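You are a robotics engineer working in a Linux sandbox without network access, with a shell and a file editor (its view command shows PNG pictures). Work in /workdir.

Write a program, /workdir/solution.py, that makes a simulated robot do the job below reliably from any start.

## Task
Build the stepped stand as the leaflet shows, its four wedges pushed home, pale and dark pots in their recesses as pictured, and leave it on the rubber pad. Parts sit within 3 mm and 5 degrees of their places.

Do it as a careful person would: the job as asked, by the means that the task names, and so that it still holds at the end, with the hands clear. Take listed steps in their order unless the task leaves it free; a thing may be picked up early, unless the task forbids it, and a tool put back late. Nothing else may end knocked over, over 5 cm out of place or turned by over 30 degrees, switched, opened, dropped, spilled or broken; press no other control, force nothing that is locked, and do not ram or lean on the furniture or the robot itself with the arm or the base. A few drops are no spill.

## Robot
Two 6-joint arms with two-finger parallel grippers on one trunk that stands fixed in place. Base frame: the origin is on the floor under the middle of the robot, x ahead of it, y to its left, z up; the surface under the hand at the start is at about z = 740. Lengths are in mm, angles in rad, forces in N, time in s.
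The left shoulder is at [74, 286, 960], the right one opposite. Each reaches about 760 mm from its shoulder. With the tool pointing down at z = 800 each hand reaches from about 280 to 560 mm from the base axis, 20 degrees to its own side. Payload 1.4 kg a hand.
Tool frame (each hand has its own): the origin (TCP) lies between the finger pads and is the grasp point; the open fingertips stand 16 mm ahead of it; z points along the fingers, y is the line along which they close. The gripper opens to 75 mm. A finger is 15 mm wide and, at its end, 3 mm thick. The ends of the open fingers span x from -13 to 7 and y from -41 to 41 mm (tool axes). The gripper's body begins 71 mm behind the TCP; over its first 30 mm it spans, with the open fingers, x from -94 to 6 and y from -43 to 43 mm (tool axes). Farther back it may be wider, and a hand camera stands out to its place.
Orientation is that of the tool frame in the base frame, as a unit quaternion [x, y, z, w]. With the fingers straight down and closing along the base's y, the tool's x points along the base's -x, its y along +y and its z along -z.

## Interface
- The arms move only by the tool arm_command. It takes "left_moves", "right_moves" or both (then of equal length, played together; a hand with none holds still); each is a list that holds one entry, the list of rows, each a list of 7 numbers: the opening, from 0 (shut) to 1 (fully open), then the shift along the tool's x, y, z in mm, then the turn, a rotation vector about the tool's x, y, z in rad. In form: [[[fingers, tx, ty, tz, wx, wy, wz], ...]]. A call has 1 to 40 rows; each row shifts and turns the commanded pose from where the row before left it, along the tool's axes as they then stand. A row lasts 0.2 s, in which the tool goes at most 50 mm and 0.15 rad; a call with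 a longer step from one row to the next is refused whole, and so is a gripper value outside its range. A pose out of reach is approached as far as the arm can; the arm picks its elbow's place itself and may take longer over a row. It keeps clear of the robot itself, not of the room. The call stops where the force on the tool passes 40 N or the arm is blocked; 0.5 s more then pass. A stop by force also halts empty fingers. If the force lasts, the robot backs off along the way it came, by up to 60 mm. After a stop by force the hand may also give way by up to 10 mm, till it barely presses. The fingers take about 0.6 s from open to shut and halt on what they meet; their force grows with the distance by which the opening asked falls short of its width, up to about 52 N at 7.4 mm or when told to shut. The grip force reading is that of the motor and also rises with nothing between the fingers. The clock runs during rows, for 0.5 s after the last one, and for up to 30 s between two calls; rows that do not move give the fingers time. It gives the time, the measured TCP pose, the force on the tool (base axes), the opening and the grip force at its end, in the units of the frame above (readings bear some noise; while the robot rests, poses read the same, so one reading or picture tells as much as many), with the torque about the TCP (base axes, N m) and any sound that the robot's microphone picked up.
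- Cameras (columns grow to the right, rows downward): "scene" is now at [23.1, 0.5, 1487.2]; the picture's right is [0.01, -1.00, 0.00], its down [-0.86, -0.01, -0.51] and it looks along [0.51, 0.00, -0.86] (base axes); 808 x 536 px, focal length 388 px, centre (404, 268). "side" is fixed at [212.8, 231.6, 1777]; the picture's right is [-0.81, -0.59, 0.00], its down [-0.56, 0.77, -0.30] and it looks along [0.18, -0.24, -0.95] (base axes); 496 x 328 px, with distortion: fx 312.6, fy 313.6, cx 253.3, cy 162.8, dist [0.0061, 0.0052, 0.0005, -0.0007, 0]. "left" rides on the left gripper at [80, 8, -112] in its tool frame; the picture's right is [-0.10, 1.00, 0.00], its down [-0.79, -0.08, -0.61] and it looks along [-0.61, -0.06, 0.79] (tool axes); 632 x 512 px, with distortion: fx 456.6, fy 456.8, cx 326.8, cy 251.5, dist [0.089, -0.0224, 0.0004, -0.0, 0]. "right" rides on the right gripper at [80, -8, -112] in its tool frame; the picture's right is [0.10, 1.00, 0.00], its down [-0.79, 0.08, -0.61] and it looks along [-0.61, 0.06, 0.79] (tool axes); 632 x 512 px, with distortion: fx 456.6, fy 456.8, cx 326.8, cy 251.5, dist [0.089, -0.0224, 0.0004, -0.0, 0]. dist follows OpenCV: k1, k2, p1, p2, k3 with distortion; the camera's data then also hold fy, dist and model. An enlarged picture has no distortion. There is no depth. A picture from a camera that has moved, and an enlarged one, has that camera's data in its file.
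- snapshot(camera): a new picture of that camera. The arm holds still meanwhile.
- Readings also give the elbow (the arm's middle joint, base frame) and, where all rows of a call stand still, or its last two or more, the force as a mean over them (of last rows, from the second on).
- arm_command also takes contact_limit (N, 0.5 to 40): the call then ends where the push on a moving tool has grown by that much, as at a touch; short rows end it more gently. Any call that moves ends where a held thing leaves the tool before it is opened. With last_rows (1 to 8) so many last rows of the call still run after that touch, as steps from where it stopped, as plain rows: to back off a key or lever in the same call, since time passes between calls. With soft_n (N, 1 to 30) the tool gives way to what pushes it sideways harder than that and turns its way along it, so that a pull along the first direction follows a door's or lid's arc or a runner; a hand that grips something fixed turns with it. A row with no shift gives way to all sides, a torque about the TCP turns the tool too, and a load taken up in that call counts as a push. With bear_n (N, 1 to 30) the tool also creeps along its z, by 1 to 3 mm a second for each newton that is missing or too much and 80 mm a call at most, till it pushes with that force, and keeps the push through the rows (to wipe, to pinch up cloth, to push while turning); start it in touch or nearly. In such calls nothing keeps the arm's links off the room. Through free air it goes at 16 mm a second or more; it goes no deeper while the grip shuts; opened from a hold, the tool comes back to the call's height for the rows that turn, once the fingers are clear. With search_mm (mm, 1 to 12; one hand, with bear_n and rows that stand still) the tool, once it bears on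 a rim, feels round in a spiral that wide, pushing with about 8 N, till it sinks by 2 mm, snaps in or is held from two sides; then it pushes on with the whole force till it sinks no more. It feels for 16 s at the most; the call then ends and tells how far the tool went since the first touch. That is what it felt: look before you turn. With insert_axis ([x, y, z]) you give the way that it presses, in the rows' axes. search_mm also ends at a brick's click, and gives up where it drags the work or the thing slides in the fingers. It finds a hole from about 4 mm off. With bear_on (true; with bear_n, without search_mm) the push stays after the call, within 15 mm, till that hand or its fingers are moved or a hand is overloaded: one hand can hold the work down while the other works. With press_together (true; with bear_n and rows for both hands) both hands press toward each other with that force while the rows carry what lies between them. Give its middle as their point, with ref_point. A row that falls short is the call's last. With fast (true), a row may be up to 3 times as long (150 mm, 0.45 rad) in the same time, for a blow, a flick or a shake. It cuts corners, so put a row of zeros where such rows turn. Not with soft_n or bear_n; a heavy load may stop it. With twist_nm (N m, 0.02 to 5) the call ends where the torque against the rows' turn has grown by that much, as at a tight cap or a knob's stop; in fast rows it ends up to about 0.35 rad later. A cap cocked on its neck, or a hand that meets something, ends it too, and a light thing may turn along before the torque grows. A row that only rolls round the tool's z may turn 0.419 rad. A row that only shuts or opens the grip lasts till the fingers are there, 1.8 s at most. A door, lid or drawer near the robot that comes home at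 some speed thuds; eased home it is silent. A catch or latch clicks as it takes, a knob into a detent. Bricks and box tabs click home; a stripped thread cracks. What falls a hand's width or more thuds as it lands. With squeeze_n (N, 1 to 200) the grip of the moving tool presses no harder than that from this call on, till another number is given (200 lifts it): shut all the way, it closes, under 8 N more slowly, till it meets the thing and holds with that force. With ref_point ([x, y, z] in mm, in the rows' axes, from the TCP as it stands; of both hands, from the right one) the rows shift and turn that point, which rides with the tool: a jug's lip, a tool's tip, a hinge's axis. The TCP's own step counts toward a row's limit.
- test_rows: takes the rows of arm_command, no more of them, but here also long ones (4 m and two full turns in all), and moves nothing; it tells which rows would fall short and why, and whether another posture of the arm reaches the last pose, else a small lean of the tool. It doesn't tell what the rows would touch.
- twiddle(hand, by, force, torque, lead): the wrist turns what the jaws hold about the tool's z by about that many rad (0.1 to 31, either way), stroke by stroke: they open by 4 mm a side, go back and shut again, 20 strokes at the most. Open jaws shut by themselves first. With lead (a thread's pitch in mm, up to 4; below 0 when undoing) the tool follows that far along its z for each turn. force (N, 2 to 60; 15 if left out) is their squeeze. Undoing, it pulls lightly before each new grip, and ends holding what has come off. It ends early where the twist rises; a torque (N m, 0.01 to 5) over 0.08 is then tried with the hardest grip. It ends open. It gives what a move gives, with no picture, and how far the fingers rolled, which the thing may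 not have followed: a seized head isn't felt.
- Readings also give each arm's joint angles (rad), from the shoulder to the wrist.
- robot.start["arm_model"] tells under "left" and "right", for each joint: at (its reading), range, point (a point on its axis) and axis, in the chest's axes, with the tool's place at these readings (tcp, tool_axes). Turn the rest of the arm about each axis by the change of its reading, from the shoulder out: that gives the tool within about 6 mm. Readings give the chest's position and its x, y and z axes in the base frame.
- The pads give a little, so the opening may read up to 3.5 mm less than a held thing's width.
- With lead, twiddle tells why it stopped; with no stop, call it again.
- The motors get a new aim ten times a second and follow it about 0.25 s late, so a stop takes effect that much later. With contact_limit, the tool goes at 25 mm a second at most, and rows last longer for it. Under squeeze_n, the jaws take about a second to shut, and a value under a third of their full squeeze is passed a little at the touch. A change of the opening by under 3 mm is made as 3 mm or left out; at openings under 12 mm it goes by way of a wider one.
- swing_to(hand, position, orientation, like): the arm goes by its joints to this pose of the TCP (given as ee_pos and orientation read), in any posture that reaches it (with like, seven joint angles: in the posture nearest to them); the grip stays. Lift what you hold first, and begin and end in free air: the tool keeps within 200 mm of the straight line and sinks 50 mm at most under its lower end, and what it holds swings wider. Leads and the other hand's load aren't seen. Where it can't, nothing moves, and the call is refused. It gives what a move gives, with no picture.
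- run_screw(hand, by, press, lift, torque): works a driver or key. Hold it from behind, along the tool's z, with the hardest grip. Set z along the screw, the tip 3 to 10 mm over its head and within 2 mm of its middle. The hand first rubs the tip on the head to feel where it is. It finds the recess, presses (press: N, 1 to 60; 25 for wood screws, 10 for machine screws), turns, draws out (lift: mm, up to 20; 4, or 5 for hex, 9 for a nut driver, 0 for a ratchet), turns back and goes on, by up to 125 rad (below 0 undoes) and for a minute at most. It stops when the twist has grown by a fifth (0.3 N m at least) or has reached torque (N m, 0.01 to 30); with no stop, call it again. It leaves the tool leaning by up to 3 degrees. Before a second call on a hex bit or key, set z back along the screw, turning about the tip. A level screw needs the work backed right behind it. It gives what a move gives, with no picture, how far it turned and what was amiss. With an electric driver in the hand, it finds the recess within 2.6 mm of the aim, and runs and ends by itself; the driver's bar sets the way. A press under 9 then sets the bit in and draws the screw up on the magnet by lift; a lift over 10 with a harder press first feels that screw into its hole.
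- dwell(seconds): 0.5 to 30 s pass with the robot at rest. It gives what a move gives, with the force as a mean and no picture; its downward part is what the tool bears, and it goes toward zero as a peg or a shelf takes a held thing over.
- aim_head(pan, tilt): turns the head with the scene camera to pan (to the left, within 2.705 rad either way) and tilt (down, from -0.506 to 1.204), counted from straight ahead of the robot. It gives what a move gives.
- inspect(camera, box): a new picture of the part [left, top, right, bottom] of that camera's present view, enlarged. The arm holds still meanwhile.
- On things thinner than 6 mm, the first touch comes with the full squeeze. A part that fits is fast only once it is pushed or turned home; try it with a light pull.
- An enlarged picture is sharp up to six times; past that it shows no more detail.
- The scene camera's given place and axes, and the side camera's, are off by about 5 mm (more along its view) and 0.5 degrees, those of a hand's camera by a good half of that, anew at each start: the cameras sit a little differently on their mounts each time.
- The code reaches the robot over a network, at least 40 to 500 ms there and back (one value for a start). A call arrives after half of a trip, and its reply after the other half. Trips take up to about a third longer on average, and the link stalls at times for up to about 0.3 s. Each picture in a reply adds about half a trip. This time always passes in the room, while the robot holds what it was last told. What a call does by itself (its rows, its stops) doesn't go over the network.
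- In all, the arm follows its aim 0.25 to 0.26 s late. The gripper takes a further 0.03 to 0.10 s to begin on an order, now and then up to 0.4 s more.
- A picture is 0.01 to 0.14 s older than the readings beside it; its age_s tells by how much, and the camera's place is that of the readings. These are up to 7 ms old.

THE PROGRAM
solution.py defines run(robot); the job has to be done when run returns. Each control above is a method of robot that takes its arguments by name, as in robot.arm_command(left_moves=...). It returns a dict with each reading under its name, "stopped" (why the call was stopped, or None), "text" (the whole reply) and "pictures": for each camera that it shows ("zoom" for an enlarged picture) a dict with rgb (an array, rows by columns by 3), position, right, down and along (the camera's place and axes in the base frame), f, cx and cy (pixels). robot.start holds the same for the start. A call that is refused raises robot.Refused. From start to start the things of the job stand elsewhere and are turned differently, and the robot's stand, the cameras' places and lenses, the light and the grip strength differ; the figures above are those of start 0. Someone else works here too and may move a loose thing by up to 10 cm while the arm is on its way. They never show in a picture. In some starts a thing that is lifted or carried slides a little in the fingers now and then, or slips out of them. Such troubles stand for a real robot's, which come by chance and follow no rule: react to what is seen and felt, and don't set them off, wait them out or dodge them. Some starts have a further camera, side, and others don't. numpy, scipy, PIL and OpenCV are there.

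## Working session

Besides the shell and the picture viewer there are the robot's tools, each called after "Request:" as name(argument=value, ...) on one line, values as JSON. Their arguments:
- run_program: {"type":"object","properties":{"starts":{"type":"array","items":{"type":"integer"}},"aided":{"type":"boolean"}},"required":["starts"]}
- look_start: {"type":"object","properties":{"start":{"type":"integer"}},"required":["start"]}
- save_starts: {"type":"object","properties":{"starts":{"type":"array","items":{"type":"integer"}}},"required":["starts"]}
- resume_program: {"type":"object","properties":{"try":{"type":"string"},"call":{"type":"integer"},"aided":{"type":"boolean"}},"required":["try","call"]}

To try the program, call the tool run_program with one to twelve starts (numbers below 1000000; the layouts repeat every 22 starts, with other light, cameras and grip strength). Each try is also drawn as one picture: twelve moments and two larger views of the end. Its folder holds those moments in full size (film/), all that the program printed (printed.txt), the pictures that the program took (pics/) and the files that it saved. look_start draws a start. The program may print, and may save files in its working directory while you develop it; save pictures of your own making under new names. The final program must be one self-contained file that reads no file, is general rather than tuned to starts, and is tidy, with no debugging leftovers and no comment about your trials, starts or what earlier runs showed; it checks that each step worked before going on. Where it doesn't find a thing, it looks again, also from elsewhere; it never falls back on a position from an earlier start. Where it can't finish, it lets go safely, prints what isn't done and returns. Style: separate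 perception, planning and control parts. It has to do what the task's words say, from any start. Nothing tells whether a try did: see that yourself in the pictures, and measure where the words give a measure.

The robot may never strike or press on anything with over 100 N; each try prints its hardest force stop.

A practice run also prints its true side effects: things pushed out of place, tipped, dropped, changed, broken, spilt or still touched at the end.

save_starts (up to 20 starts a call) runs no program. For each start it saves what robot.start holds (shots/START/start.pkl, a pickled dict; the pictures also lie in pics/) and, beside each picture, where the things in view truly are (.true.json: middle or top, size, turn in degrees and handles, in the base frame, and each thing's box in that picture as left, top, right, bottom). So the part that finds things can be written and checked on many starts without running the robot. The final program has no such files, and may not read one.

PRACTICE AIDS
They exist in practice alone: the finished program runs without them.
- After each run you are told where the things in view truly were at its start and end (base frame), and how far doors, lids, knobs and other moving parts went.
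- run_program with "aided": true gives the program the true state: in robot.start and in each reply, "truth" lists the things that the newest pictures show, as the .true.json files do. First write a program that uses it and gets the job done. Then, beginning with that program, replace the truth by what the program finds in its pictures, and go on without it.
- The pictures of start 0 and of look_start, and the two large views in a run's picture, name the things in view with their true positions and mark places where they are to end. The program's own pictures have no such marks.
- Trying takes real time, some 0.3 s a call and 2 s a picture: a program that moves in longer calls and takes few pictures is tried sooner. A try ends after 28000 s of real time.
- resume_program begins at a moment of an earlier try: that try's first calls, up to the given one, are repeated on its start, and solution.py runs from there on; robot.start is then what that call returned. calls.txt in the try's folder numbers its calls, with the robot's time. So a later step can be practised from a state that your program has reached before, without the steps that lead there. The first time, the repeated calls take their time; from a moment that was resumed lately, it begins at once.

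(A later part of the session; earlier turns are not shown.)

```bash
cd /workdir && cat src/h_arm.py src/i_hands.py
```

```text
# ---------------------------------------------------------------- control

class Lost(Trouble):
    """A part is not where it was, on the table or in a hand."""

    def __init__(self, part):
        super().__init__("the %s went astray" % part.name)
        self.part = part


class Rig:
    """The link to the robot; every reply brings both arms up to date."""

    def __init__(self, robot):
        self.robot = robot
        self.arms = self.left, self.right = Arm(self, "left"), Arm(self, "right")

    def call(self, name, **arguments):
        reply = getattr(self.robot, name)(**arguments)
        for arm in self.arms:
            arm.take_in(reply)
        return reply

    def picture(self, camera, box=None):
        reply = self.robot.snapshot(camera=camera) if box is None else self.robot.inspect(camera=camera, box=box)
        return next(iter(reply["pictures"].values()))


class Arm:
    """One arm. Poses given to it and told by it are true poses in the room, not readings."""

    STROKE = 75.0
    STIFFNESS = np.array([80.0, 80, 80, 10, 10, 10]) * 1000

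    def __init__(self, rig, side):
        start = rig.robot.start
        self.rig, self.side, self.sign = rig, side, 1 if side == "left" else -1
        self.kin = Kinematics(start["arm_model"][side], np.array(start["chest position"]))
        self.calibration = Calibration(self.kin, self.kin.inverse(hand_pose((400, 150 * self.sign, 820), X)))
        self.tool = Body("hand", palm_shape(self.sign), np.eye(4))
        self.fingers = [Body("finger", shape, np.eye(4), self.tool) for shape in FINGERS]
        self.link_solids = link_solids(self.kin)
        self.links = [Body("link", shape, T) for shape, T in self.link_solids]
        self.held = self.grasp = self.grip_width = self.effort = self.load = None
        self.take_in(start)
        self.camera = Body("camera", None, inv(self.read) @ camera_pose(start["pictures"][side]), self.tool,
                           spread((3, 3, 5), 0.35))
        self.aim, self.order = self.read, min(self.opening, self.STROKE)
        self.lead, self.sense, self.friction = np.zeros(6), np.zeros(6), np.array([2.5, 3.5, 2, 2.5, 3, 3.5]) / 1000

    def take_in(self, reply):
        self.q = np.array(reply[self.side + "_joint angles"])[[0, 1, 3, 4, 5, 6]]
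        told = pose(reply[self.side + "_ee_pos"], Rotation.from_quat(reply[self.side + "_orientation"]).as_matrix())
        self.read = between(told, self.kin.forward(self.q), 0.5)
        self.opening = reply[self.side + "_opening"]
        self.force = np.array(reply[self.side + "_ft_force"])
        self.calibration.follow(self.q, self.read)
        self.refresh()

    def refresh(self):
        self.tool.T = self.calibration.true_pose()
        for finger, (_, T) in zip(self.fingers, finger_poses(self.opening)):
            finger.local = T
        for link, frame, (_, T) in zip(self.links, self.kin.frames(self.q)[1:], self.link_solids):
            link.T = frame @ T

    def bodies(self):
        return [self.tool] + self.fingers + self.links

    def posture(self, T):
        return self.calibration.posture_for(T)

    def slack(self, T):
        return self.kin.slack(self.posture(T))

    def solids(self, T, opening):
        """The shapes of the hand and the links, their poses and their berths, if the tool were at this pose."""
        frames = self.kin.frames(self.posture(T))[1:]
        return [(shape, T @ local, 0) for shape, local in finger_poses(opening)] + [(self.tool.shape, T, 4)] \
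            + [(shape, frame @ local, 6) for frame, (shape, local) in zip(frames, self.link_solids)]

    def _send(self, aims, **options):
        """Plays rows through the given aims."""
        rows = []
        for aim in aims:
            d, w = gap(self.aim, aim)
            n = 1 + int(max(np.linalg.norm(d) / 48, np.linalg.norm(w) / 0.145))
            for i in range(n):
                step = inv(between(self.aim, aim, i / n)) @ between(self.aim, aim, (i + 1) / n)
                rows.append([self.order / self.STROKE, *map(float, step[:3, 3]), *map(float, rotvec(step))])
            self.aim = aim
        for i in range(0, len(rows), 40):
            reply = self.rig.call("arm_command", **{self.side + "_moves": [rows[i:i + 40]]}, **options)
            if reply["stopped"]:
                self.aim, self.lead = self.read, np.zeros(6)
                break
        if self.held and self.opening < self.grip_width - 3:
            raise Lost(self.held)
        return reply["stopped"]

    def play(self, poses, **options):
        """Sends the tool through poses, one to a row; tells why it was stopped, if it was."""
        postures = [self.posture(T) for T in poses]
        if any(q is None for q in postures):
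            raise Trouble("a place is out of reach")
        aims = []
        for before, q in zip([self.q] + postures, postures):
            self.sense = np.clip(self.sense + (q - before) / 0.003, -1, 1)
            aims.append(self.kin.forward(q + self.lead + self.friction * self.sense + self._strain(q)))
        return self._send(aims, **options)

    def _strain(self, q):
        """How far the soft joints must be asked beyond a posture to bear the load and to exert the effort there, each
        a force and the point of the tool at which it acts."""
        wrench = np.zeros(6)
        for force, point in filter(None, (self.load, self.effort)):
            wrench += np.r_[force, np.cross(self.kin.forward(q)[:3, :3] @ point, force)]
        return self.kin.jacobian(q).T @ wrench / self.STIFFNESS

    def bear(self):
        """Takes the held part's weight."""
        weight, centre = self.held.shape.heft
        self.load = weight * Z, apply(self.held.local, centre)

    def glide(self, waypoints, pace=1.0):
        """Goes along straight lines through the waypoints, gently at their ends."""
        poses, A = [], self.tool.T
        for B in waypoints:
            d, w = gap(A, B)
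            n = math.ceil(max(np.linalg.norm(d) / 26, np.linalg.norm(w) / 0.085) / pace + 0.6)
            poses += [between(A, B, 0.5 - 0.5 * math.cos(math.pi * i / n)) for i in range(1, n + 1)]
            A = B
        stopped = self.play(poses + [A] * 2)
        if stopped:
            raise Trouble("the %s arm was stopped: %s" % (self.side, stopped))

    def correct(self, T):
        """Learns from how the tool has missed the pose that it was sent to."""
        weights = np.array([1, 1, 1, 120, 120, 120])
        miss = np.linalg.lstsq(self.kin.jacobian(self.q) * weights[:, None], np.concatenate(gap(self.tool.T, T)) * weights,
                               rcond=0.02)[0]
        self.lead = np.clip(self.lead + 0.6 * miss, -0.05, 0.05)

    def settle(self, T, within=0.8, point=(0, 0, 0), tries=3):
        """Works off what friction and load leave between the tool, at a point of it, and a pose."""
        for _ in range(tries):
            if np.linalg.norm(apply(T, point) - self.tool.at(point)) < within \
                    and np.linalg.norm(gap(self.tool.T, T)[1]) < 0.012 * within:
                return
            self.correct(T)
            self.play([T] * 3)

    def move(self, T, within=0.8, point=(0, 0, 0), pace=0.5):
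        self.glide([T], pace)
        self.settle(T, within, point)

    def set_fingers(self, width):
        self.order = float(np.clip(width, 0, self.STROKE))
        self._send([self.aim])

    def relax(self):
        """Lets the tool stop pressing on anything."""
        self.sense, self.lead, self.effort, self.load = np.zeros(6), 0.5 * self.lead, None, None
        self.play([self.tool.T] * 2)


# ---------------------------------------------------------------- control: taking, carrying and letting go

PINCH = np.array([-1.0, 0.0, 11.0])
HOVER = 45.0


class Grasp:
    """A pose of the tool in a part's frame: the fingertips pinch over a point and reach down to its level. The faces
    that they meet may slope; the hand may be tipped or turned against them, and they come round as it closes."""

    def __init__(self, point, front, width, lean, tip=0.0, merit=0.0, spare=14.0, slope=0.0, turn=0.0):
        T = hand_pose((0, 0, 0), rot(Z * math.radians(turn)) @ front, lean, slope + tip)
        self.width, self.opening, self.merit = width, min(width + spare, Arm.STROKE), merit
        self.axis, self.point = hand_pose((0, 0, 0), front, 0, slope)[:3, 1], np.asarray(point, float)
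        lowest = min(apply(T @ local, shape.solids[0])[:, 2].min() for shape, local in finger_poses(self.opening))
        self.T = shifted(T, self.point - (*apply(T, PINCH)[:2], lowest))


class Joint:
    """How a part goes into its place."""

    def __init__(self, path, home, across, play, point=(0, 0, 0), way=-Z, light=3.0, firm=3.0, aside=0.0):
        self.path, self.home, self.way = path, home, way    # its pose at each depth, its last depth, its direction
        self.point, self.across, self.play = point, across, play    # what enters, the tight way, play that and the other way
        self.light, self.firm, self.aside = light, firm, aside    # forces to enter, to go home, to keep on course

    def depth(self, part):
        return (part.at(self.point) - apply(self.path(0), self.point)) @ self.way

    def miss(self, part):
        return part.at(self.point) - apply(self.path(self.depth(part)), self.point)


class Hands:
    """Moves of the arms that are planned round the room and checked by the cameras."""

    def __init__(self, rig, world, eyes):
        self.rig, self.world, self.eyes = rig, world, eyes

    def planner(self, arm, ignore=(), opening=None):
        return Planner(arm, self.world, [a for a in self.rig.arms if a is not arm], ignore, opening)

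    def travel(self, arm, T, ignore=()):
        route = self.planner(arm, ignore).route(T)
        arm.lead = 0.5 * arm.lead
        arm.glide(route, 0.8 if arm.held else 1.0)

    def rest_pose(self, arm):
        if arm.sign > 0:
            return hand_pose((300, 400, 1000), X, 15)
        return hand_pose((290, self.world.pad.T[1, 3] - 350, 1015), X, 15)

    def park(self, arm):
        if np.linalg.norm(gap(arm.tool.T, self.rest_pose(arm))[0]) > 30:
            self.travel(arm, self.rest_pose(arm))

    def choose(self, arm, part, grasps, later=(), ignore=(), turnable=True):
        """The best grasp that can be taken where the part is and kept at its later poses, or None. A part that looks
        the same from several sides is renamed to suit."""
        now, then = self.planner(arm, ignore), self.planner(arm, [part, *ignore])
        best, top, start = None, -np.inf, part.T
        for grasp in sorted(grasps, key=lambda g: -g.merit):
            if grasp.merit + 30 <= top:
                break
            now.opening = then.opening = grasp.opening
            kept = None
            for symmetry in part.shape.symmetries[:None if turnable else 1]:
                ease = now.ease([shifted(start @ symmetry @ grasp.T, Z * up) for up in (3, HOVER)])
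                if ease > 0 and grasp.merit + ease > top:
                    kept = then.ease([T @ grasp.T for T in later]) if kept is None else kept
                    if kept > 0 and grasp.merit + min(ease, kept) > top:
                        best, top, part.T = grasp, grasp.merit + min(ease, kept), start @ symmetry
        return best

    def approach(self, arm, part, grasp, doubt):
        """Sets the open fingers to a grasp, finding the part again from close by."""
        arm.order = grasp.opening
        self.travel(arm, shifted(part.T @ grasp.T, Z * HOVER))
        part.doubt, part.surprise = doubt, 6 * doubt
        if not self.eyes.look(arm, [part]):
            raise Lost(part)
        arm.move(shifted(part.T @ grasp.T, Z * 16), 1.5)
        part.doubt = part.doubt + 0.1 * doubt
        if not self.eyes.look(arm, [part]):
            raise Lost(part)
        arm.move(shifted(part.T @ grasp.T, Z * 2.5), 1.5)
        arm.move(part.T @ grasp.T, 0.9, PINCH)

    def slide(self, arm, part, grasp, T, pinch):
        """Moves a flat part over the table to a pose, pinched or only with the fingertips behind it."""
        self.approach(arm, part, grasp, ON_TABLE)
        slack = T[:3, 0] * (0 if pinch else 8)
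        if pinch:
            arm.set_fingers(0)
        arm.glide([shifted(T @ grasp.T, -slack)], 0.25)
        if pinch:
            arm.set_fingers(grasp.opening)
        arm.glide([T @ grasp.T, shifted(T @ grasp.T, Z * HOVER)], 0.5)
        part.T, part.doubt = T, 2 * ON_TABLE
        if not self.eyes.look(arm, [part]):
            raise Lost(part)

    def take(self, arm, part, grasp, doubt=ON_TABLE):
        """Closes the fingers on a part."""
        self.approach(arm, part, grasp, doubt)
        arm.set_fingers(0)
        if not grasp.width - 4.5 < arm.opening < grasp.width + 3:
            arm.set_fingers(grasp.opening)
            arm.glide([shifted(arm.tool.T, Z * HOVER)], 0.5)
            raise Lost(part)
        arm.held, arm.grip_width, arm.grasp = part, arm.opening, grasp
        part.attach(arm.tool)
        across = part.local[:3, :3] @ grasp.axis
        part.local = turned(part.local, np.cross(across, Y * np.sign(across[1])), PINCH)
        part.local = shifted(part.local, -Y * apply(part.local, grasp.point)[1])
        lever = np.block([[np.eye(3), skew(apply(inv(part.local), PINCH))], [np.zeros((3, 3)), np.eye(3)]])
        lever = lever @ block_diag(*[part.local[:3, :3].T] * 2)
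        part.surprise = lever @ spread((4, 0.5, 4), (1.2, 6, 1.2)) @ lever.T
        part.doubt = spread(0.4, 0.6) + 0.02 * part.surprise

    def lift(self, arm, height):
        arm.bear()
        arm.glide([shifted(arm.tool.T, Z * height)], 0.4)
        self.measure(arm)

    def measure(self, arm, others=(), scene=None):
        """Finds the held part in the hand, and other bodies with it."""
        if not self.eyes.look(arm, [arm.held, *others], need=[], scene=scene):
            raise Trouble("the %s can't be made out in the hand" % arm.held.name)

    def tool_for(self, arm, T):
        """The pose of the tool that gives the held part this pose."""
        return T @ inv(arm.held.local)

    def bring(self, arm, T, point=(0, 0, 0), within=0.8):
        """Takes the held part straight to a pose, most exactly at a point of it."""
        arm.move(self.tool_for(arm, T), within, apply(arm.held.local, point))

    def line_up(self, arm, joint, measure, offset):
        """Brings the held part to just before its opening, always the same way, so that the joints' friction repeats."""
        for again in range(6):
            poses = [self.tool_for(arm, shifted(joint.path(depth), offset)) for depth in (-5, -5, -5, -3.8, -2.6, -1.6, -1.3, -1.3)]
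            arm.play(poses)
            arm.correct(poses[-1])
            measure()
            miss, allowed = joint.miss(arm.held) - offset, 1 + 0.15 * again
            self.note("line", miss, joint.depth(arm.held))
            if (np.abs([miss @ joint.across, np.linalg.norm(miss)]) < 0.55 * allowed * np.array(joint.play)).all():
                return

    def drive(self, arm, joint, offset):
        """Slides the held part into its joint, pressing the harder the less it advances."""
        force, point = 0.0, apply(arm.held.local, joint.point)
        for _ in range(30):
            before = joint.depth(arm.held)
            arm.effort = force * joint.way + (force > 0) * joint.aside, point
            steps = (1, 2, 3, 4, 4) if force else (1.2, 2.4, 3.6, 4.8, 6, 6)
            arm.play([self.tool_for(arm, shifted(joint.path(min(before + step, joint.home + 1)), offset)) for step in steps])
            depth = joint.depth(arm.held)
            self.note("drive", force, depth, joint.miss(arm.held), arm.force)
            if depth < before + 2:
                short = depth - 0.2 * force < joint.home - 2
                most = joint.light if depth < 0.3 * joint.home else joint.firm * (2 if short else 1)
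                if force >= most:
                    break
                force = min(most, force + max(3, force / 2))
        arm.effort = None
        arm.play([self.tool_for(arm, joint.path(joint.depth(arm.held) - 0.2 * force))] * 4)

    def insert(self, arm, joint, measure):
        """Lines the held part up by sight and pushes it home; where it lands on the rim, tries again a little aside."""
        measure()
        self.bring(arm, joint.path(-5), joint.point, 2.0)
        for side in (0, 0, 1, -1, 0, 2, -2):
            offset = 1.2 * side * joint.play[0] * joint.across
            self.line_up(arm, joint, measure, offset)
            self.drive(arm, joint, offset)
            measure()
            self.note("driven", joint.depth(arm.held), TRUE(arm.held.name))
            if joint.depth(arm.held) > 0.5 * joint.home:
                return
            self.bring(arm, joint.path(-6), joint.point, 2.5)
        raise Trouble("the %s does not go into its place" % arm.held.name)

    def set_down(self, arm, T):
        """Stands the held part on a level surface."""
        part = arm.held
        self.travel(arm, self.tool_for(arm, shifted(T, Z * 14)))
        self.measure(arm)
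        self.bring(arm, shifted(T, Z * 2))
        arm.load = None
        arm.glide([self.tool_for(arm, shifted(T, -Z * 2))], 0.1)
        self.let_go(arm)
        part.T = pose((*part.T[:2, 3], T[2, 3]), rot(Z * yaw_of(part.T)))
        part.doubt = ON_TABLE
        if not self.eyes.look(arm, [part]):
            raise Lost(part)

    def note(self, *values):
        pass

    def let_go(self, arm, parent=None, way=Z * HOVER):
        part = arm.held
        arm.relax()
        part.attach(parent)
        arm.held, part.surprise = None, spread(2, 2)
        arm.set_fingers(arm.grasp.opening)
        arm.glide([shifted(arm.tool.T, way)], 0.5)

    def forget(self, arm):
        """Gives up a part that has left the hand."""
        part, arm.held = arm.held, None
        part.attach(None)
        arm.relax()
        arm.set_fingers(arm.grasp.opening)
        arm.glide([shifted(arm.tool.T, Z * 20)], 0.5)
        part.T = pose((*part.T[:2, 3], TABLE_Z - part.shape.low[2]), rot(Z * yaw_of(part.T)))
```

```bash
cd /workdir && sed -n 1,270p src/j_job.py
```

```text
# ---------------------------------------------------------------- the job

def board_grasps():
    return [Grasp((x, 0, 88), X, 12, lean, merit=-0.15 * abs(lean - 30) - 0.2 * abs(x - 28), spare=18)
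            for x in (18, 28, 38) for lean in range(15, 60, 5)]


def stretcher_grasps():
    return [Grasp((0, y, -4.5), -Y, 32, lean, tip, merit=-0.15 * abs(lean - 30) - 0.1 * abs(y) - 1.5 * abs(tip))
            for y in (0, 15, 30) for lean in range(15, 50, 5) for tip in (0, 3, 6, 9)]


def wedge_grasps():
    """The hand leans to the wedge's -x side and has its camera there."""
    return [Grasp((0, 0, 30), X, 7, lean, merit=-0.1 * abs(lean - 30), spare=12) for lean in range(8, 58, 2)]


def blind_wedge_grasps():
    """The hand stands almost upright, with its camera on the wedge's +x side."""
    return [Grasp((0, 0, 30), -X, 7, lean, merit=-0.3 * abs(lean + 8), spare=12) for lean in range(-20, 0, 2)]


def shelf_grasps():
    return [Grasp((0, y, 1.5), -Y, 58, lean, tip, merit=-0.15 * abs(lean - 25) - 0.1 * abs(y - 35) - 1.5 * abs(tip))
            for y in (10, 35) for lean in range(15, 50, 5) for tip in (0, 3, 6)]


def sign_grasps(side):
    return [Grasp((0, side * y, 27), -side * Y, 6, lean, side * tip, spare=16,
                  merit=-0.15 * abs(lean - 30) - 0.05 * abs(y - 20) - 1.5 * abs(tip))
            for y in (0, 20, 40, 60) for lean in range(15, 65, 5) for tip in (0, 3, 6, 9)]


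@functools.cache
def pot_grasps():
    """Round the whole pot or, where there is no room for that, by one wall."""
    leans = range(-15, 70, 5)
    return [Grasp((0, 0, 34), X, 46, lean, 0, -0.15 * abs(lean - 25) - 0.4 * (abs(turn) + abs(18 - spare)), spare, 0, turn)
            for lean in leans for turn, spare in ((0, 18), (0, 12), (12, 20), (-12, 20), (22, 24), (-22, 24))] \
        + [Grasp((2, side * 20.6, 39), X, 4, lean, 0, -18 - 0.15 * abs(lean - 20) - 0.3 * abs(turn), 15, side * -6.2, turn)
           for lean in leans for side in (1, -1) for turn in (0, 13, -13, 25, -25)]


def rim_grasps():
    """The far rim of a shelf's recess."""
    return [Grasp((24.5, y, RECESS_Z + 0.7), -Y, 9, lean, merit=-0.2 * lean, spare=11)
            for y in (RECESS_Y, -RECESS_Y) for lean in range(5, 40, 5)]


def rakes(shape):
    """The open fingertips behind a flat part, just over the table."""
    height = shape.high[2] - shape.low[2]
    return [Grasp((shape.high[0] + 10 + height * math.tan(math.radians(lean)), 0, shape.low[2] + 3), X, 60, lean,
                  merit=-0.2 * lean) for lean in range(20, 70, 5)]


def resting_poses(shape):
    """How a part may lie on the table, and the turns about the vertical that tell those poses apart."""
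    turns = range(-180 // len(shape.symmetries), 180 // len(shape.symmetries), 5 if shape is POT else 2)
    return [(pose(Z * (TABLE_Z - shape.low[2])), turns)]


class Job:
    def __init__(self, robot):
        self.rig, self.world = Rig(robot), World()
        self.eyes = Eyes(self.rig, self.world)
        self.hands = Hands(self.rig, self.world, self.eyes)
        self.left, self.right = self.rig.arms
        self.used = []

    # -- finding things

    def survey(self):
        eyes, world = self.eyes, self.world
        for arm, y in ((self.left, 400), (self.right, -360)):
            arm.glide([hand_pose((*arm.tool.T[:2, 3], 1025), X, 10), hand_pose((300, y, 1015), X, 15)])
        eyes.face((380, -50))
        pads = eyes.search([eyes.wide], (150, -350), (650, 250), "pad", PAD, pose(Z * PAD_Z), range(-20, 21), least=0.4)
        if not pads:
            raise Trouble("the pad is not to be seen")
        world.set_pad(pads[0].T)
        for arm in self.rig.arms:
            pictures = []
            arm.glide([hand_pose((400, 330 if arm.sign > 0 else world.pad.T[1, 3] - 300, 1050), X, 62)])
            for opening in (75, 41, 14):
                arm.set_fingers(opening)
                pictures.append((self.rig.picture(arm.side), arm.opening))
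            eyes.calibrate_hand(arm, pictures)
            arm.glide([self.hands.rest_pose(arm)])
        centre = world.pad.T[:2, 3]
        eyes.face(centre)
        low, high = centre + (-170, -450), centre + (340, 450)
        views = [eyes.wide] + eyes.tiles(low, high)
        eyes.calibrate_head(views)
        near, half = range(-12, 13, 2), range(-90, 90, 2)
        for name, shape, z, turns, count in (("board", BOARD, 745, near, 2), ("shelf", SHELF, TABLE_Z, half, 3),
                                             ("stretcher", STRETCHER, TABLE_Z + 6, half, 2), ("sign", SIGN, 745, near, 1),
                                             ("pot", POT, TABLE_Z, range(-45, 45, 5), 6)):
            world.parts += eyes.search(views, low, high, name, shape, pose(Z * z), turns, count)
        eyes.calibrate_head(views)
        world.fixtures += eyes.search(views, centre + (150, -300), centre + (400, 300), "leaflet", LEAFLET,
                                      pose(Z * TABLE_Z), range(-20, 21), least=0.3)
        first, second = sorted(world.of(BOARD), key=lambda b: -b.T[1, 3])
        self.boards = first, second
        rack = Body("rack", RACK, shifted(between(first.T, second.T, 0.5), -5 * Z), doubt=ON_TABLE)
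        holder = Body("sign holder", SIGN_HOLDER, shifted(world.of(SIGN)[0].T, -5 * Z), doubt=ON_TABLE)
        world.fixtures += [rack, holder]
        eyes.fit(views, [rack, holder], [rack, holder]).keep()
        self.stand = Body("stand", None, world.pad.T @ pose((-10, -14, 0)))

    def warm_up(self):
        """Lets each hand see the table from a few sides, which tells its arm's errors."""
        pad = self.world.pad
        for arm, looks in ((self.left, (((-20, 220, 130), X, 10), ((20, 200, 110), -Y, 25))),
                           (self.right, (((0, -130, 250), X, 15), ((0, -80, 200), X, 30)))):
            for point, front, lean in looks:
                self.hands.travel(arm, hand_pose(pad.at(point), front, lean))
                self.eyes.look(arm)
            if arm is self.left:
                self.hands.park(arm)

    def loose(self, *shapes):
        return [b for shape in shapes for b in self.world.of(shape) if b not in self.used]

    def review(self, *shapes):
        """Makes sure that loose parts of some kinds have stayed where they were."""
        parts = self.loose(*shapes)
        if parts:
            view = self.eyes.scene_view(corners_of(parts))
            for part in parts:
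                if self.eyes.misses(view, part):
                    self.find(part)

    def find(self, part):
        """Searches for a part round where it was, then all over the table; tells whether it was found."""
        eyes, world, centre = self.eyes, self.world, self.world.pad.T[:2, 3]
        table = centre + (-180, -450), centre + (450, 480)
        world.parts.remove(part)
        found = []
        for reach in (130 + part.shape.high.max(), 1000):
            low, high = np.clip([part.T[:2, 3] - reach, part.T[:2, 3] + reach], *table)
            views = eyes.tiles(low, high)
            for rest, turns in resting_poses(part.shape):
                found = found or eyes.search(views, low, high, part.name, part.shape, rest, turns)
            if found:
                part.T, part.doubt = found[0].T, found[0].doubt
                break
        world.parts.append(part)
        self.note("find", part.name, bool(found), P6(part.T))
        return bool(found)

    def attempt(self, step, *arguments):
        """Does a step, and does it again after finding a part that went astray."""
        for _ in range(4):
            try:
                return step(*arguments)
            except Lost as lost:
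                self.note("LOST", lost.part.name, P6(lost.part.T), TRUE(lost.part.name))
                self.recover(lost.part)
        raise Trouble("parts keep going astray")

    def recover(self, part):
        for arm in self.rig.arms:
            if arm.held is part:
                self.hands.forget(arm)
            if not arm.held:
                self.hands.park(arm)
        if not self.find(part):
            raise Trouble("the %s is not to be found" % part.name)

    # -- getting hold of parts

    def fetch(self, arm, part, grasps, later, ignore=(), doubt=ON_TABLE):
        """Picks a part up with a grasp that suits its later poses; where there is none, moves it to where there is."""
        hands = self.hands
        for _ in range(3):
            grasp = hands.choose(arm, part, grasps, later, ignore)
            if grasp:
                hands.take(arm, part, grasp, doubt)
                return hands.lift(arm, 25)
            if part.shape in (STRETCHER, SHELF):
                self.shift(arm, part, grasps, later)
            else:
                self.pass_on(arm, part, grasps, later, ignore, doubt)
        raise Trouble("the %s can't be taken" % part.name)

    def shift(self, arm, part, grasps, later):
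        """Rakes a flat part nearer, or drags a shelf away from the trunk, to where the hand can span it."""
        hands, start = self.hands, part.T if part.T[0, 0] > 0 else part.T @ part.shape.symmetries[1]
        for way in sorted([*range(-200, -10, 10), *range(20, 80, 10)], key=abs):
            goal = start @ pose(X * (way + math.copysign(12, way)))
            part.T = start @ pose(X * way)
            fits = self.room_at(part, goal, 4) and hands.choose(arm, part, grasps, later)
            part.T = start
            means = rakes(part.shape) if way < 0 else rim_grasps() * (part.shape is SHELF)
            grasp = fits and hands.choose(arm, part, means, [shifted(goal, 3 * Z)], turnable=False)
            if grasp:
                return hands.slide(arm, part, grasp, goal, pinch=way > 0)
        raise Trouble("the %s is out of reach" % part.name)

    def room_at(self, part, T, room):
        others = [b for b in self.world.things() + self.world.fences[:1] if b is not part and b.shape is not TABLE]
        return Obstacles(others).clearance([(part.shape, T, 0)], room) >= room

    def easiest(self, arm, parts, grasps, later):
        """Of like parts, the one that is best taken next."""
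        def rank(part):
            grasp = self.hands.choose(arm, part, grasps, later)
            if grasp:
                return grasp.merit
            return -60 if self.hands.choose(arm, part, grasps) else -100 - part.T[0, 3]

        return max(parts, key=rank)

    def spots(self, part, taker):
        """Where a part may be set down for a new grip."""
        if part.shape is WEDGE:
            spots = [self.frame[2 + index].T @ pose((0, y, 6), rot(Z * math.radians(turn)))
                     for index, y, turn in ((1, 0, 0), (0, 0, 90), (0, 40, -30), (0, 0, 0))]
            return spots[taker is self.right:]
        spots = [self.world.pad.T @ pose((x, y, TABLE_Z - PAD_Z)) for x in range(-100, 240, 30) for y in range(-370, -160, 30)]
        spots = [T for T in spots if self.room_at(part, T, 22)]
        return sorted(spots, key=lambda T: np.linalg.norm(T[:3, 3] - part.T[:3, 3]))

    def pass_on(self, taker, part, grasps, later, ignore, doubt):
        """Sets a part down where a hand can take it the way it is needed."""
        hands, giver, start = self.hands, self.right, part.T
        hands.park(giver)
        for spot in self.spots(part, taker):
            part.T = spot
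            second = hands.choose(taker, part, grasps, later, ignore)
            part.T = start
            first = second and hands.choose(giver, part, wedge_grasps() if part.shape is WEDGE else grasps,
                                            [shifted(spot, 2 * Z)], ignore)
            if first:
                break
        else:
            raise Trouble("the %s can't be brought to its place" % part.name)
        hands.take(giver, part, first, doubt)
        hands.lift(giver, 25)
        hands.set_down(giver, spot)
        if taker is not giver:
            hands.park(giver)

    # -- the frame

    def stand_board(self, arm, board, T):
        hands = self.hands
        hands.take(arm, board, hands.choose(arm, board, board_grasps(), [T]), spread((2, 1, 0.1), (2, 0.1, 0.5)))
        hands.lift(arm, 30)
        hands.travel(arm, hands.tool_for(arm, shifted(T, Z * 14)))
        hands.measure(arm, scene=board.at(BOARD.corners))
        hands.bring(arm, shifted(T, Z * 3))
        arm.load = None
        arm.glide([hands.tool_for(arm, shifted(T, -Z * 3))], 0.1)

    def first_board(self):
        self.stand_board(self.right, self.boards[0], self.stand.T @ pose(-Y * BOARD_Y))

    def stretcher(self, x):
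        hands, arm, board = self.hands, self.left, self.boards[0]
        tip = -Y * TENON_END

        def place(depth, up=1.2, tilt=3.0):
            """The stretcher with its end so deep in the mortise, its far end drooping."""
            floor = np.array([x, 6, MORTISE_Z - 7])
            return board.T @ pose(floor + Z * up, rot(X * -math.radians(tilt))) @ pose((0, TENON_END - depth, 6))
```

```bash
cd /workdir && sed -n 271,500p src/j_job.py; cat exp/state.py exp/debug.py tools/build.sh tools/resume.sh tools/notes.sh tools/tr.py
```

```text
        def measure():
            board.doubt, board.surprise = spread(0.3, 0.15), spread(1.5, 0.7)
            hands.measure(arm, [board], corners_of([board, part]))

        later = [place(-20, 0), place(44, 0)]
        part = self.easiest(arm, self.loose(STRETCHER), stretcher_grasps(), later)
        self.fetch(arm, part, stretcher_grasps(), later)
        hands.travel(arm, hands.tool_for(arm, place(-20, 4)))
        hands.insert(arm, Joint(place, 16, Z, (1.1, 2.4), tip, -board.T[:3, 1]), measure)
        arm.glide([hands.tool_for(arm, place(47, 0.3))], 0.15)
        self.note("home", apply(inv(board.T), part.at(tip)), arm.force)
        arm.glide([hands.tool_for(arm, place(47, 0, 5.8))], 0.15)
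        measure()
        self.note("lowered", apply(inv(board.T), part.at(tip)), arm.force)
        hands.let_go(arm)
        self.used.append(part)

    def second_board(self):
        hands, left, right = self.hands, self.left, self.right
        first, second = self.boards
        stretchers = sorted(self.world.of(STRETCHER), key=lambda b: b.T[0, 3])
        upright = spread((1, 1, 0.2), (1.5, 0.1, 0.5))
        hands.let_go(right)
        hands.park(left)
        self.stand_board(right, second, self.stand.T @ pose(Y * (TENON_END + 15)))
        hands.let_go(right)
        hands.take(right, first, hands.choose(right, first, board_grasps()), upright)
        hands.take(left, second, hands.choose(left, second, board_grasps(), [self.stand.T @ pose(Y * BOARD_Y)]), upright)
        for part in stretchers:
            part.doubt = spread(1, (1, 0.5, 1))
        self.eyes.check(stretchers)
        start = first.T
        for tilt in (4, 8):
            T = turned(start, start[:3, 0] * math.radians(tilt), apply(start, -6 * Y))
            right.glide([hands.tool_for(right, shifted(T, -4 * Z))], 0.15)
            for part in stretchers:
                part.doubt = spread((1, 2, 3), (2, 0.5, 0.7))
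            hands.measure(right, stretchers, corners_of(stretchers))
            self.note("tilt", np.degrees(rotvec(first.T)), first.T[:3, 3], *[p.at(Y * TENON_END) for p in stretchers],
                      *[np.degrees(rotvec(inv(first.T) @ p.T)) for p in stretchers])

        def place(depth):
            a, b = (p.at(Y * TENON_END) for p in stretchers)
            along = unit(b - a)
            out = unit(np.cross(Z, along))
            R = np.array([along, out, np.cross(along, out)]).T
            return pose((a + b) / 2, R) @ pose((-np.mean(MORTISE_X), 6 - depth, -MORTISE_Z))

        def measure():
            for part in stretchers:
                part.doubt, part.surprise = spread(0.3, 0.1), spread(1.5, 0.5)
            hands.measure(left, stretchers, corners_of(stretchers + [second]))

        left.bear()
        hands.insert(left, Joint(place, 14, Z, (1.1, 2.4), (np.mean(MORTISE_X), 0, MORTISE_Z), -place(0)[:3, 1]), measure)
        left.glide([hands.tool_for(left, place(24))], 0.15)
        right.glide([hands.tool_for(right, shifted(start, -4 * Z))], 0.15)
        for beyond in (3, 7, 10):
            left.glide([hands.tool_for(left, start @ pose((0, 2 * BOARD_Y - beyond, 1.5)))], 0.15)
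            self.note("home", P6(inv(first.T) @ second.T), left.force)
        middle = between(first.T, second.T, 0.5)
        hands.let_go(left)
        hands.let_go(right)
        hands.park(left)
        hands.park(right)
        self.frame = [first, second, *stretchers]
        self.stand.T = pose((*middle[:2, 3], PAD_Z), rot(Z * yaw_of(middle)))
        places = [-Y * BOARD_Y, Y * BOARD_Y] + [(x, 0, MORTISE_Z - 1) for x in MORTISE_X]
        for part, place in zip(self.frame, places):
            part.parent, part.local = self.stand, pose(place)
        self.watch(2.0)
        self.watch(0.5)

    def slacken(self, amount=0.3):
        """Allows for the stand having been nudged, and for the play of its joints."""
        plays = [spread((1, 1, 0.01), (0.01, 0.01, 0.5))] + [spread((0.3, 1, 0.1), (0.5, 0.02, 0.5))] * 2 \
            + [spread((0.4, 1, 0.1), (0.02, 1, 0.3))] * 2
        for body, play in zip([self.stand, *self.frame], plays):
            body.doubt, body.surprise = amount ** 2 * play, 9 * play
        return [self.stand, *self.frame]

    def watch(self, amount=1.0):
        free = self.slacken(amount)
        fit = self.eyes.fit([self.eyes.scene_view(corners_of(self.frame))], self.frame, free)
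        fit.keep()
        for part in free:
            self.note(part.name, P6(part.local), fit.support(part))

    # -- the wedges

    def find_wedges(self):
        eyes, world = self.eyes, self.world
        centre = world.pad.T[:2, 3]
        low, high = centre + (-170, -450), centre + (380, -120)
        self.review(POT)
        views = eyes.tiles(low, high)
        world.parts += eyes.search(views, low, high, "pot", POT, pose(Z * TABLE_Z), range(-45, 45, 5), 6 - len(world.of(POT)))
        holder, = eyes.search(views, low, high, "wedge holder", WEDGE_HOLDER, pose(Z * TABLE_Z), range(-12, 13, 2))
        world.fixtures.append(holder)
        wedges = [Body("wedge", WEDGE, holder.T @ pose((0, y, 5)), doubt=spread((1, 0.5, 0.05), 1)) for y in (51, 17, -17, -51)]
        world.parts += wedges
        eyes.check(wedges)

    def wedge_joint(self, side, index):
        """A wedge starts close to the board and goes on along the slot's outer end, clear of the mortise's floor."""
        stretcher = self.frame[2 + index]

        def path(depth):
            tilt = np.interp(depth, (10, 16), (4.7, WEDGE_TAPER))
            out = SLOT_END - 6 - max(depth, 0) * math.tan(math.radians(tilt + WEDGE_TAPER)) - np.interp(depth, (3, 8), (2.2, 0))
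            R = rot(X * -side * math.radians(tilt)) @ np.array([-side * Y, side * X, Z]).T
            return stretcher.T @ pose((0, side * out, 6 - depth), R)

        return Joint(path, WEDGE_HOME, stretcher.T[:3, 0], (0.7, 2.2), light=9, firm=13, aside=1.5 * side * stretcher.T[:3, 1])

    def wedge(self, side, index):
        hands, joint = self.hands, self.wedge_joint(side, index)
        arm = self.left if side > 0 else self.right
        self.review(POT)
        part = max(self.loose(WEDGE), key=lambda b: b.T[1, 3])
        self.fetch(arm, part, blind_wedge_grasps() if (side, index) == (-1, 1) else wedge_grasps(),
                   [joint.path(-10), joint.path(WEDGE_HOME)], self.world.of(WEDGE_HOLDER) + [self.frame[2 + index]],
                   spread((1, 1, 0.1), 1.5))
        hands.travel(arm, hands.tool_for(arm, joint.path(-14)))
        hands.insert(arm, joint, lambda: hands.measure(arm, self.slacken(), apply(joint.path(0), 2 * WEDGE.corners)))
        self.note("seated", P6(inv(self.frame[2 + index].T) @ part.T))
        hands.let_go(arm, self.stand, Z * 25 + Y * side * 10)
        self.used.append(part)
        hands.park(arm)

    # -- shelves, sign and pots

    def bridge(self, x, z):
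        """The pose midway between the same point of both boards."""
        ends = [board.at((x, 0, z)) for board in self.boards]
        across = unit(ends[1] - ends[0])
        ahead = unit(np.cross(across, Z))
        return pose(np.mean(ends, 0), np.array([ahead, across, np.cross(ahead, across)]).T)

    def leave(self, arm, joint):
        """Lets a part go in its place and makes sure that it sits there."""
        part, goal = arm.held, joint.path(joint.home)
        self.hands.let_go(arm, self.stand)
        part.T, part.doubt = goal, spread(1, 0.7)
        seen = self.eyes.look(arm, [part], scene=corners_of([part]))
        self.note("left", part.name, seen, P6(inv(goal) @ part.T))
        self.used.append(part)

    def shelf(self, level):
        hands, arm = self.hands, self.left
        self.review(SHELF)
        joint = Joint(lambda depth: self.bridge(STEP_X[level], STEP_Z[level] + 10 - depth), 10, self.stand.T[:3, 1], (0.9, 3.0))
        hover = joint.path(-10) @ pose(-6 * X)
        part = self.easiest(arm, self.loose(SHELF), shelf_grasps(), [hover, joint.path(10)])
        self.fetch(arm, part, shelf_grasps(), [hover, joint.path(10)])
        hands.travel(arm, hands.tool_for(arm, hover))
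        hands.insert(arm, joint, lambda: hands.measure(arm, self.slacken()[:3], corners_of([part])))
        self.leave(arm, joint)

    def sign(self):
        hands, part = self.hands, self.world.of(SIGN)[0]

        def path(depth):
            return self.bridge(POST_X, SLOT_Z - depth)

        def measure():
            hands.measure(arm, self.slacken()[:3], corners_of([part]))

        for arm in self.rig.arms:
            hands.park(arm)
        later = [path(-34), path(NOTCH_DEPTH)]
        arm = self.left if hands.choose(self.left, part, sign_grasps(1), later) else self.right
        self.fetch(arm, part, sign_grasps(arm.sign), later, doubt=spread((1, 3, 0.1), (0.1, 2, 0.5)))
        hands.travel(arm, hands.tool_for(arm, path(-34)))
        hands.insert(arm, Joint(lambda depth: path(depth - 22), 16, self.stand.T[:3, 0], (1.5, 4), light=0, firm=0), measure)
        joint = Joint(path, NOTCH_DEPTH, self.stand.T[:3, 1], (1.0, 3))
        hands.insert(arm, joint, measure)
        self.leave(arm, joint)
        hands.park(arm)

    def sort_pots(self):
        self.review(POT)
        pots = self.world.of(POT)
        view = self.eyes.scene_view(corners_of(pots))
        pots.sort(key=lambda part: self.eyes.shade(view, part))
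        self.note("shades", *[self.eyes.shade(view, part) for part in pots])
        self.pale = pots[3:]

    def pot(self, level, side):
        hands, arm = self.hands, self.right
        shelf = sorted(self.world.of(SHELF), key=lambda b: b.T[2, 3])[level]
        joint = Joint(lambda depth: shelf.T @ pose((0, side * RECESS_Y, 10 - depth)), 4, self.stand.T[:3, 1], (1.6, 2.4),
                      light=1, firm=1)
        later = [joint.path(-10), joint.path(4)]
        hands.park(arm)
        self.review(POT)
        part = self.easiest(arm, [b for b in self.loose(POT) if (b in self.pale) == (PALE_SIDE[level] == side)], pot_grasps(), later)
        self.fetch(arm, part, pot_grasps(), later)
        hands.travel(arm, hands.tool_for(arm, joint.path(-12) @ pose(-4 * X)))
        hands.insert(arm, joint, lambda: hands.measure(arm, self.slacken()[:1]))
        self.leave(arm, joint)

    def note(self, *values):
        pass

    def steps(self):
        return [(self.survey,), (self.warm_up,), (self.first_board,)] \
            + [(self.stretcher, x) for x in MORTISE_X[::-1]] + [(self.second_board,), (self.find_wedges,)] \
            + [(self.wedge, side, index) for index in (0, 1) for side in (-1, 1)] \
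            + [(self.shelf, level) for level in range(3)] + [(self.sign,), (self.sort_pots,)] \
            + [(self.pot, level, side) for level in range(3) for side in (1, -1)]

    def run(self, first=0):
        for self.done, step in list(enumerate(self.steps()))[first:]:
            self.attempt(*step)
        self.hands.park(self.right)


def run(robot):
    Job(robot).run()


import pickle
def _known(): return {id(v): k for k, v in globals().items() if isinstance(v, Shape) or (isinstance(v, type) and v.__module__ == Job.__module__)} | {id(f): "FINGERS[%d]" % i for i, f in enumerate(FINGERS)}
def save_state(job, path):
    names = _known() | {id(job.rig.robot): "robot"}
    class P(pickle.Pickler):
        def persistent_id(self, o): return names.get(id(o))
    with open(path, "wb") as f: P(f).dump(job)
def load_state(path, robot=None):
    class U(pickle.Unpickler):
        def persistent_load(self, n): return robot if n == "robot" else eval(n)
    with open(path, "rb") as f: return U(f).load()


# ======== development harness ========
import time, traceback, pickle
np.set_printoptions(precision=1, suppress=True, linewidth=200)
_log = open("log.txt", "w"); _n = dict(call=0, fit=0, t=0.0)
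def LOG(*a):
    _log.write("[%d %.0fs] " % (_n["call"], _n["t"]) + " ".join(("%.2f" % v if isinstance(v, float) else str(v)) for v in a) + "\n"); _log.flush()
def P6(T): return "%s %s" % (T[:3, 3], np.degrees(rotvec(T)))
Job.note = Hands.note = lambda self, *a: LOG("NOTE", *a)
_moves, _aims, _truths = [], {}, []
_goal = {}
_play = Arm.play
def play(self, poses, **k):
    _goal[self.side] = poses[-1]
    return _play(self, poses, **k)
Arm.play = play
_send = Arm._send
def send(self, aims, **k):
    _aims[self.side] = [self.kin.inverse(T) for T in aims]
    return _send(self, aims, **k)
Arm._send = send
_call = Rig.call
def call(self, name, **kw):
    r = _call(self, name, **kw); _n["call"] += 1; _n["t"] = r["t"]
    extra = [l for l in r["text"].split("\n") if l and not l.startswith(("t:", "left_", "right_", "chest", "head", "left joints", "right joints"))]
    if name == "arm_command":
        for a in self.arms:
            if a.side + "_moves" in kw:
                _moves.append(dict(side=a.side, q=a.q, held=a.held and a.held.name, aims=_aims.get(a.side), n=_n["call"], F=a.force, goal=a.side in _goal and a.posture(_goal[a.side]), lead=a.lead, sense=a.sense, miss=a.side in _goal and gap(a.tool.T, _goal[a.side])[0]))
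                LOG(" ", a.side[0], len(kw[a.side + "_moves"][0]), "at", a.tool.T[:3, 3], "miss", (gap(a.tool.T, _goal[a.side])[0] if a.side in _goal else ""), "F", a.force, "o", a.opening, *extra)
    else: LOG(name, *extra)
    return r
Rig.call = call
_pic = Rig.picture
def picture(self, camera, box=None):
    _n["call"] += 1
    r = self.robot.snapshot(camera=camera) if box is None else self.robot.inspect(camera=camera, box=box)
    _n["truth"] = r.get("truth"); _truths.append((_n["call"], _n["t"], camera, _n["truth"], {a.side: (a.tool.T, a.held and a.held.name) for a in self.arms}))
    return next(iter(r["pictures"].values()))
def TRUE(word):
    t = _n.get("truth") or []
    t = t.get("things", t) if isinstance(t, dict) else t
    return " ".join("%s yaw %s tilt %s z %s;" % (x.get("centre"), x.get("yaw"), x.get("tilt"), x.get("foot_top_z")) for x in t if word in x["name"]) if isinstance(t, list) else str(t)[:300]
Rig.picture = picture
def _draw(fit, view):
    im = np.clip(255 * (view.rgb[..., ::-1] / 255.) ** (1 / 1.3), 0, 255).astype(np.uint8).copy(); k = 0
    for t in fit.traces:
        v = fit.votes[k:k + len(t)]; k += len(t)
        if t.view is not view: continue
        for p, s in zip(view.project(t.body.at(t.local))[0], v):
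            c = (0, 255, 0) if s > 0.5 else (0, 255, 255) if s > 0.2 else (0, 0, 255)
            cv2.circle(im, tuple(int(x) for x in np.rint(p * 16)), 14, c, -1, cv2.LINE_AA, 4)
    return im
_solve = Fit.solve
def solve(self):
    t0 = time.process_time(); _solve(self); _n["fit"] += 1; self.number = _n["fit"]
    LOG("  fit %d %.1fs" % (_n["fit"], time.process_time() - t0), " ".join("%d/%.2f" % self.support(view=v) for v in self.views[:3]), "|",
        "; ".join("%s %d/%.2f d%s %s" % (b.name, *self.support(b), d[:3], np.degrees(d[3:])) for b, d in list(zip(self.free, self.state.reshape(-1, 6)))[:4]))
    if len(self.views) <= 3 and self.traces:
        for i, v in enumerate(self.views): cv2.imwrite("f%03d_%d.jpg" % (_n["fit"], i), _draw(self, v), [cv2.IMWRITE_JPEG_QUALITY, 88])
    return self
Fit.solve = solve
_SAVE = ('attempt',)
def _trace(cls, name):
    f = getattr(cls, name)
    def g(self, *a, **k):
        t0 = time.process_time()
        LOG(">", name, *[getattr(v, "name", getattr(v, "side", "")) for v in a])
        if cls is Job and name in _SAVE and not any(x.held for x in self.rig.arms if x.side == "left"):
            save_state(self, "state_%d.pkl" % _n["call"]); LOG("STATE", a[0].__name__, *a[1:], "step", self.done)
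        r = f(self, *a, **k)
        if name == "choose": LOG("  chose", r and (r.point, "lean %.0f" % np.degrees(np.arccos(-r.T[2, 2])), "merit %.1f" % r.merit), "%.1fs" % (time.process_time() - t0))
        if name == "route": LOG("  route", [np.round(T[:3, 3]).tolist() for T in r], "%.1fs" % (time.process_time() - t0))
        return r
    setattr(cls, name, g)
for _c, _names in ((Job, [n for n, f in vars(Job).items() if callable(f) and not isinstance(f, staticmethod) and n not in ("note", "__init__", "bridge", "slacken", "loose", "steps")]), (Hands, ("choose", "take", "let_go")), (Planner, ("route",))):
    for _m in _names: _trace(_c, _m)
_Job_init = Job.__init__
def _init(self, robot):
    _Job_init(self, robot); _n["job"] = self
Job.__init__ = _init
_run = run
def run(robot):
    try: _run(robot)
    except BaseException:
        LOG('\n'.join(l for l in traceback.format_exc().split('\n') if l.strip(' ~^') and ' in g' not in l and 'f(self, *a' not in l)); print(traceback.format_exc().strip().split('\n')[-1][-200:])
    for b in _n["job"].world.things(): LOG("END", b.name, P6(b.T))
    save_state(_n["job"], "state_%d.pkl" % _n["call"])
    pickle.dump(_moves, open("moves.pkl", "wb")); pickle.dump(_truths, open("truths.pkl", "wb"))
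    LOG("cpu %.0f" % time.process_time())
_wary = Eyes.wary_fit
def wary(self, *a):
    r = _wary(self, *a); LOG("  took", "calm" if r.number < _n["fit"] else "WIDE", r.number); return r
Eyes.wary_fit = wary
#!/bin/sh
# build.sh [dev [extra files]] : solution.py from src (with the development harness if "dev")
cd /workdir
if [ "$1" = dev ]; then shift; cat src/*.py exp/state.py exp/debug.py "$@" > solution.py; else cat src/*.py > solution.py; fi
python3 -m py_compile solution.py && rm -rf __pycache__
#!/bin/sh
# resume.sh RUNDIR CALL 'python statements using job' [extra]: solution.py that goes on from a saved state
cd /workdir
cat > /tmp/resume.py <<F

def _run(robot):
    job = _n["job"] = load_state("/workdir/runs/$1/state_$2.pkl", robot); _n["call"] = $2
    for arm in job.rig.arms: arm.take_in(robot.start)
    $3
F
tools/build.sh dev $4 /tmp/resume.py
#!/bin/sh
# notes.sh RUN [pattern] [width]: the notes of a run's log
for d in /workdir/runs/$1*; do echo "== $(basename $d)"; grep -E "${2:-NOTE|STATE|chose|Error|Trouble|Missing|Slipped|File}" $d/log.txt | sed 's/\[[0-9.]*, -[234][0-9.]*, 765.0\] yaw [^;]*;//g; s/NOTE //; s/  */ /g; s/\[ /[/g' | cut -c1-${3:-150}; done
"""tr.py RUN word from to: the true poses of things whose name holds the word, where they change"""
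import pickle,sys,glob
d=glob.glob('/workdir/runs/%s*'%sys.argv[1])[0]; last={}
a,b=map(int,sys.argv[3:5]) if len(sys.argv)>3 else (0,9999)
for call,t,cam,tr,arms in pickle.load(open(d+'/truths.pkl','rb')):
    tr=tr.get('things',tr) if isinstance(tr,dict) else tr or []
    s=' | '.join('%s y%s t%s z%s'%([int(v) for v in x['centre']],int(x['yaw']),x.get('tilt'),[int(v) for v in x['foot_top_z']]) for x in tr if sys.argv[2] in x['name'])
    if a<=call<=b and s and s!=last.get(cam): print(call,cam,s)
    last[cam]=s
```

```bash
cd /workdir && ls -d 03* runs/* | tail -30; head -30 runs/035_start13/log.txt | cut -c1-330; grep -h "reach\|other arm" runs/0*/log.txt | sed 's/.* o [0-9.]* //' | cut -c1-250 | sed 's/[0-9.]\+/N/g' | sort | uniq -c | sort -rn | head
```

```text
runs/011_start17
runs/011_start18
runs/011_start19
runs/012_start7
runs/013_start6
runs/014_start6
runs/015_start6
runs/016_start6
runs/017_start6
runs/018_start6
runs/019_start6
runs/020_start6
runs/021_start6
runs/022_start6
runs/023_start6
runs/024_start6
runs/025_start6
runs/026_start6
runs/027_start6
runs/028_start6
runs/029_start6
runs/030_start6
runs/031_start6
runs/032_start6
runs/033_start6
runs/034_start6
runs/035_start0
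runs/035_start13
runs/035_start3
runs/035_start5
[0 0s] > run
[0 0s] > attempt 
[0 0s] STATE g step 0
[0 0s] > survey
[1 2s]   l 24 at [ 270.9  -39.7 1008.6] miss [ 29.1 439.7   6.4] F [ 3.2 -4.4  1.6] o 75.20 left hand out of reach, approached as far as the arm can: row 3 (row 3: joint 4 at its end (1 is at the shoulder); short by 7.0 mm and 0.017 rad)
[2 4s]   r 10 at [ 299.6 -360.5 1015.5] miss [ 0.4  0.5 -0.5] F [ 2.   0.2 -0.2] o 75.20
[3 6s] aim_head
[4 6s]   fit 1 0.0s 107/0.72 | pad 107/0.72 d[2.2 0.7 0. ] [-0. -0.  0.]
[5 8s]   l 27 at [ 270.7  -43.3 1010.6] miss [129.3 373.3  39.4] F [-0.4  1.1 -0.3] o 75.20 left hand out of reach, approached as far as the arm can: row 1 (row 1: joint 4 at its end (1 is at the shoulder); short by 39.0 mm and 0.017 rad)
[6 9s]   l 1 at [ 270.7  -43.3 1010.7] miss [129.3 373.3  39.3] F [-1.3  1.6  0.2] o 75.20
[8 11s]   l 1 at [ 270.6  -43.7 1009.8] miss [129.4 373.7  40.2] F [-1.2  0.2 -1.6] o 40.80
[10 13s]   l 1 at [ 269.6  -43.4 1008.3] miss [130.4 373.4  41.7] F [ 0.4  0.2 -0.2] o 14.00
[11 13s]   fit 2 0.0s 234/0.82 | camera 0/0.00 d[ 1.1  5.  -2.7] [ 0.1 -0.1  0.3]
[11 13s]   fit 3 0.0s 233/0.66 | camera 0/0.00 d[0.1 0.5 0.2] [ 0.2 -0.  -0. ]
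[11 13s]   fit 4 0.0s 212/0.73 | camera 0/0.00 d[0.  0.4 0.1] [ 0.2 -0.   0. ]
[12 15s]   l 28 at [ 269.3  -46.  1010.1] miss [ 30.7 446.  -10.1] F [-0.4  1.  -2.6] o 14.00 left hand out of reach, approached as far as the arm can: row 1 (row 1: joint 4 at its end (1 is at the shoulder); short by 41.0 mm and 0.105 rad)
[13 19s]   r 13 at [ 399.7 -402.1 1050.6] miss [ 0.3 -1.3 -0.6] F [ 0.5  0.  -0.1] o 75.20
[14 20s]   r 1 at [ 399.7 -402.1 1050.6] miss [ 0.3 -1.3 -0.6] F [ 0.4 -0.3  0.2] o 75.20
[16 22s]   r 1 at [ 399.  -402.6 1049.6] miss [ 1.  -0.7  0.4] F [-0.5 -0.1 -1.8] o 40.80
[18 24s]   r 1 at [ 399.4 -403.  1049.7] miss [ 0.6 -0.3  0.3] F [ 0.2  0.4 -0.1] o 14.00
[19 24s]   fit 5 0.0s 234/0.93 | camera 0/0.00 d[-0.4 -0.7  0.8] [ 0.1  0.  -0.2]
[19 24s]   fit 6 0.0s 233/0.86 | camera 0/0.00 d[0.7 0.3 0.2] [ 0.1 -0.2  0.1]
[19 24s]   fit 7 0.0s 212/0.83 | camera 0/0.00 d[-0.4  0.1  0. ] [ 0.1  0.2 -0. ]
[20 28s]   r 13 at [ 290.  -453.4 1013.7] miss [-0.   0.1  1.3] F [-0.8  1.  -0.4] o 14.00
[21 30s] aim_head
[28 30s]   fit 8 0.1s 125/0.63 56/0.66 125/0.61 | head 0/0.00 d[2.5 3.9 3.9] [ 0.3 -0.1 -0.1]
[28 30s]   fit 9 0.1s 125/0.64 56/0.65 125/0.60 | head 0/0.00 d[-1.1 -1.   2.4] [ 0.2 -0.  -0. ]
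[28 30s]   fit 10 0.1s 295/0.65 308/0.61 198/0.61 | board 1095/0.60 d[ 1.1 -1.3 -0. ] [-0.  0.  0.]
[28 30s]   fit 11 0.2s 300/0.51 329/0.49 225/0.41 | board 1342/0.52 d[ 1.2 -1.5  0. ] [-0.   0.  -0.1]
[28 30s]   fit 12 0.1s 91/0.95 0/0.00 100/0.83 | shelf 409/0.82 d[ 0.2 -0.7 -0. ] [-0.  -0.   0.1]
      6 left hand out of reach, approached as far as the arm can: row N (row N: joint N at its end (N is at the shoulder); short by N mm and N rad)
      4 [N Ns] a place is out of reach
      3 left hand out of reach, approached as far as the arm can: row N (row N: joint N at its end (N is at the shoulder); short by N mm and N rad) stops so far: N, the hardest at N N
      1 right hand out of reach, approached as far as the arm can: row N (row N: the arm would meet the other arm; short by N mm and N rad)ls: cannot access '03*': No such file or directory
```

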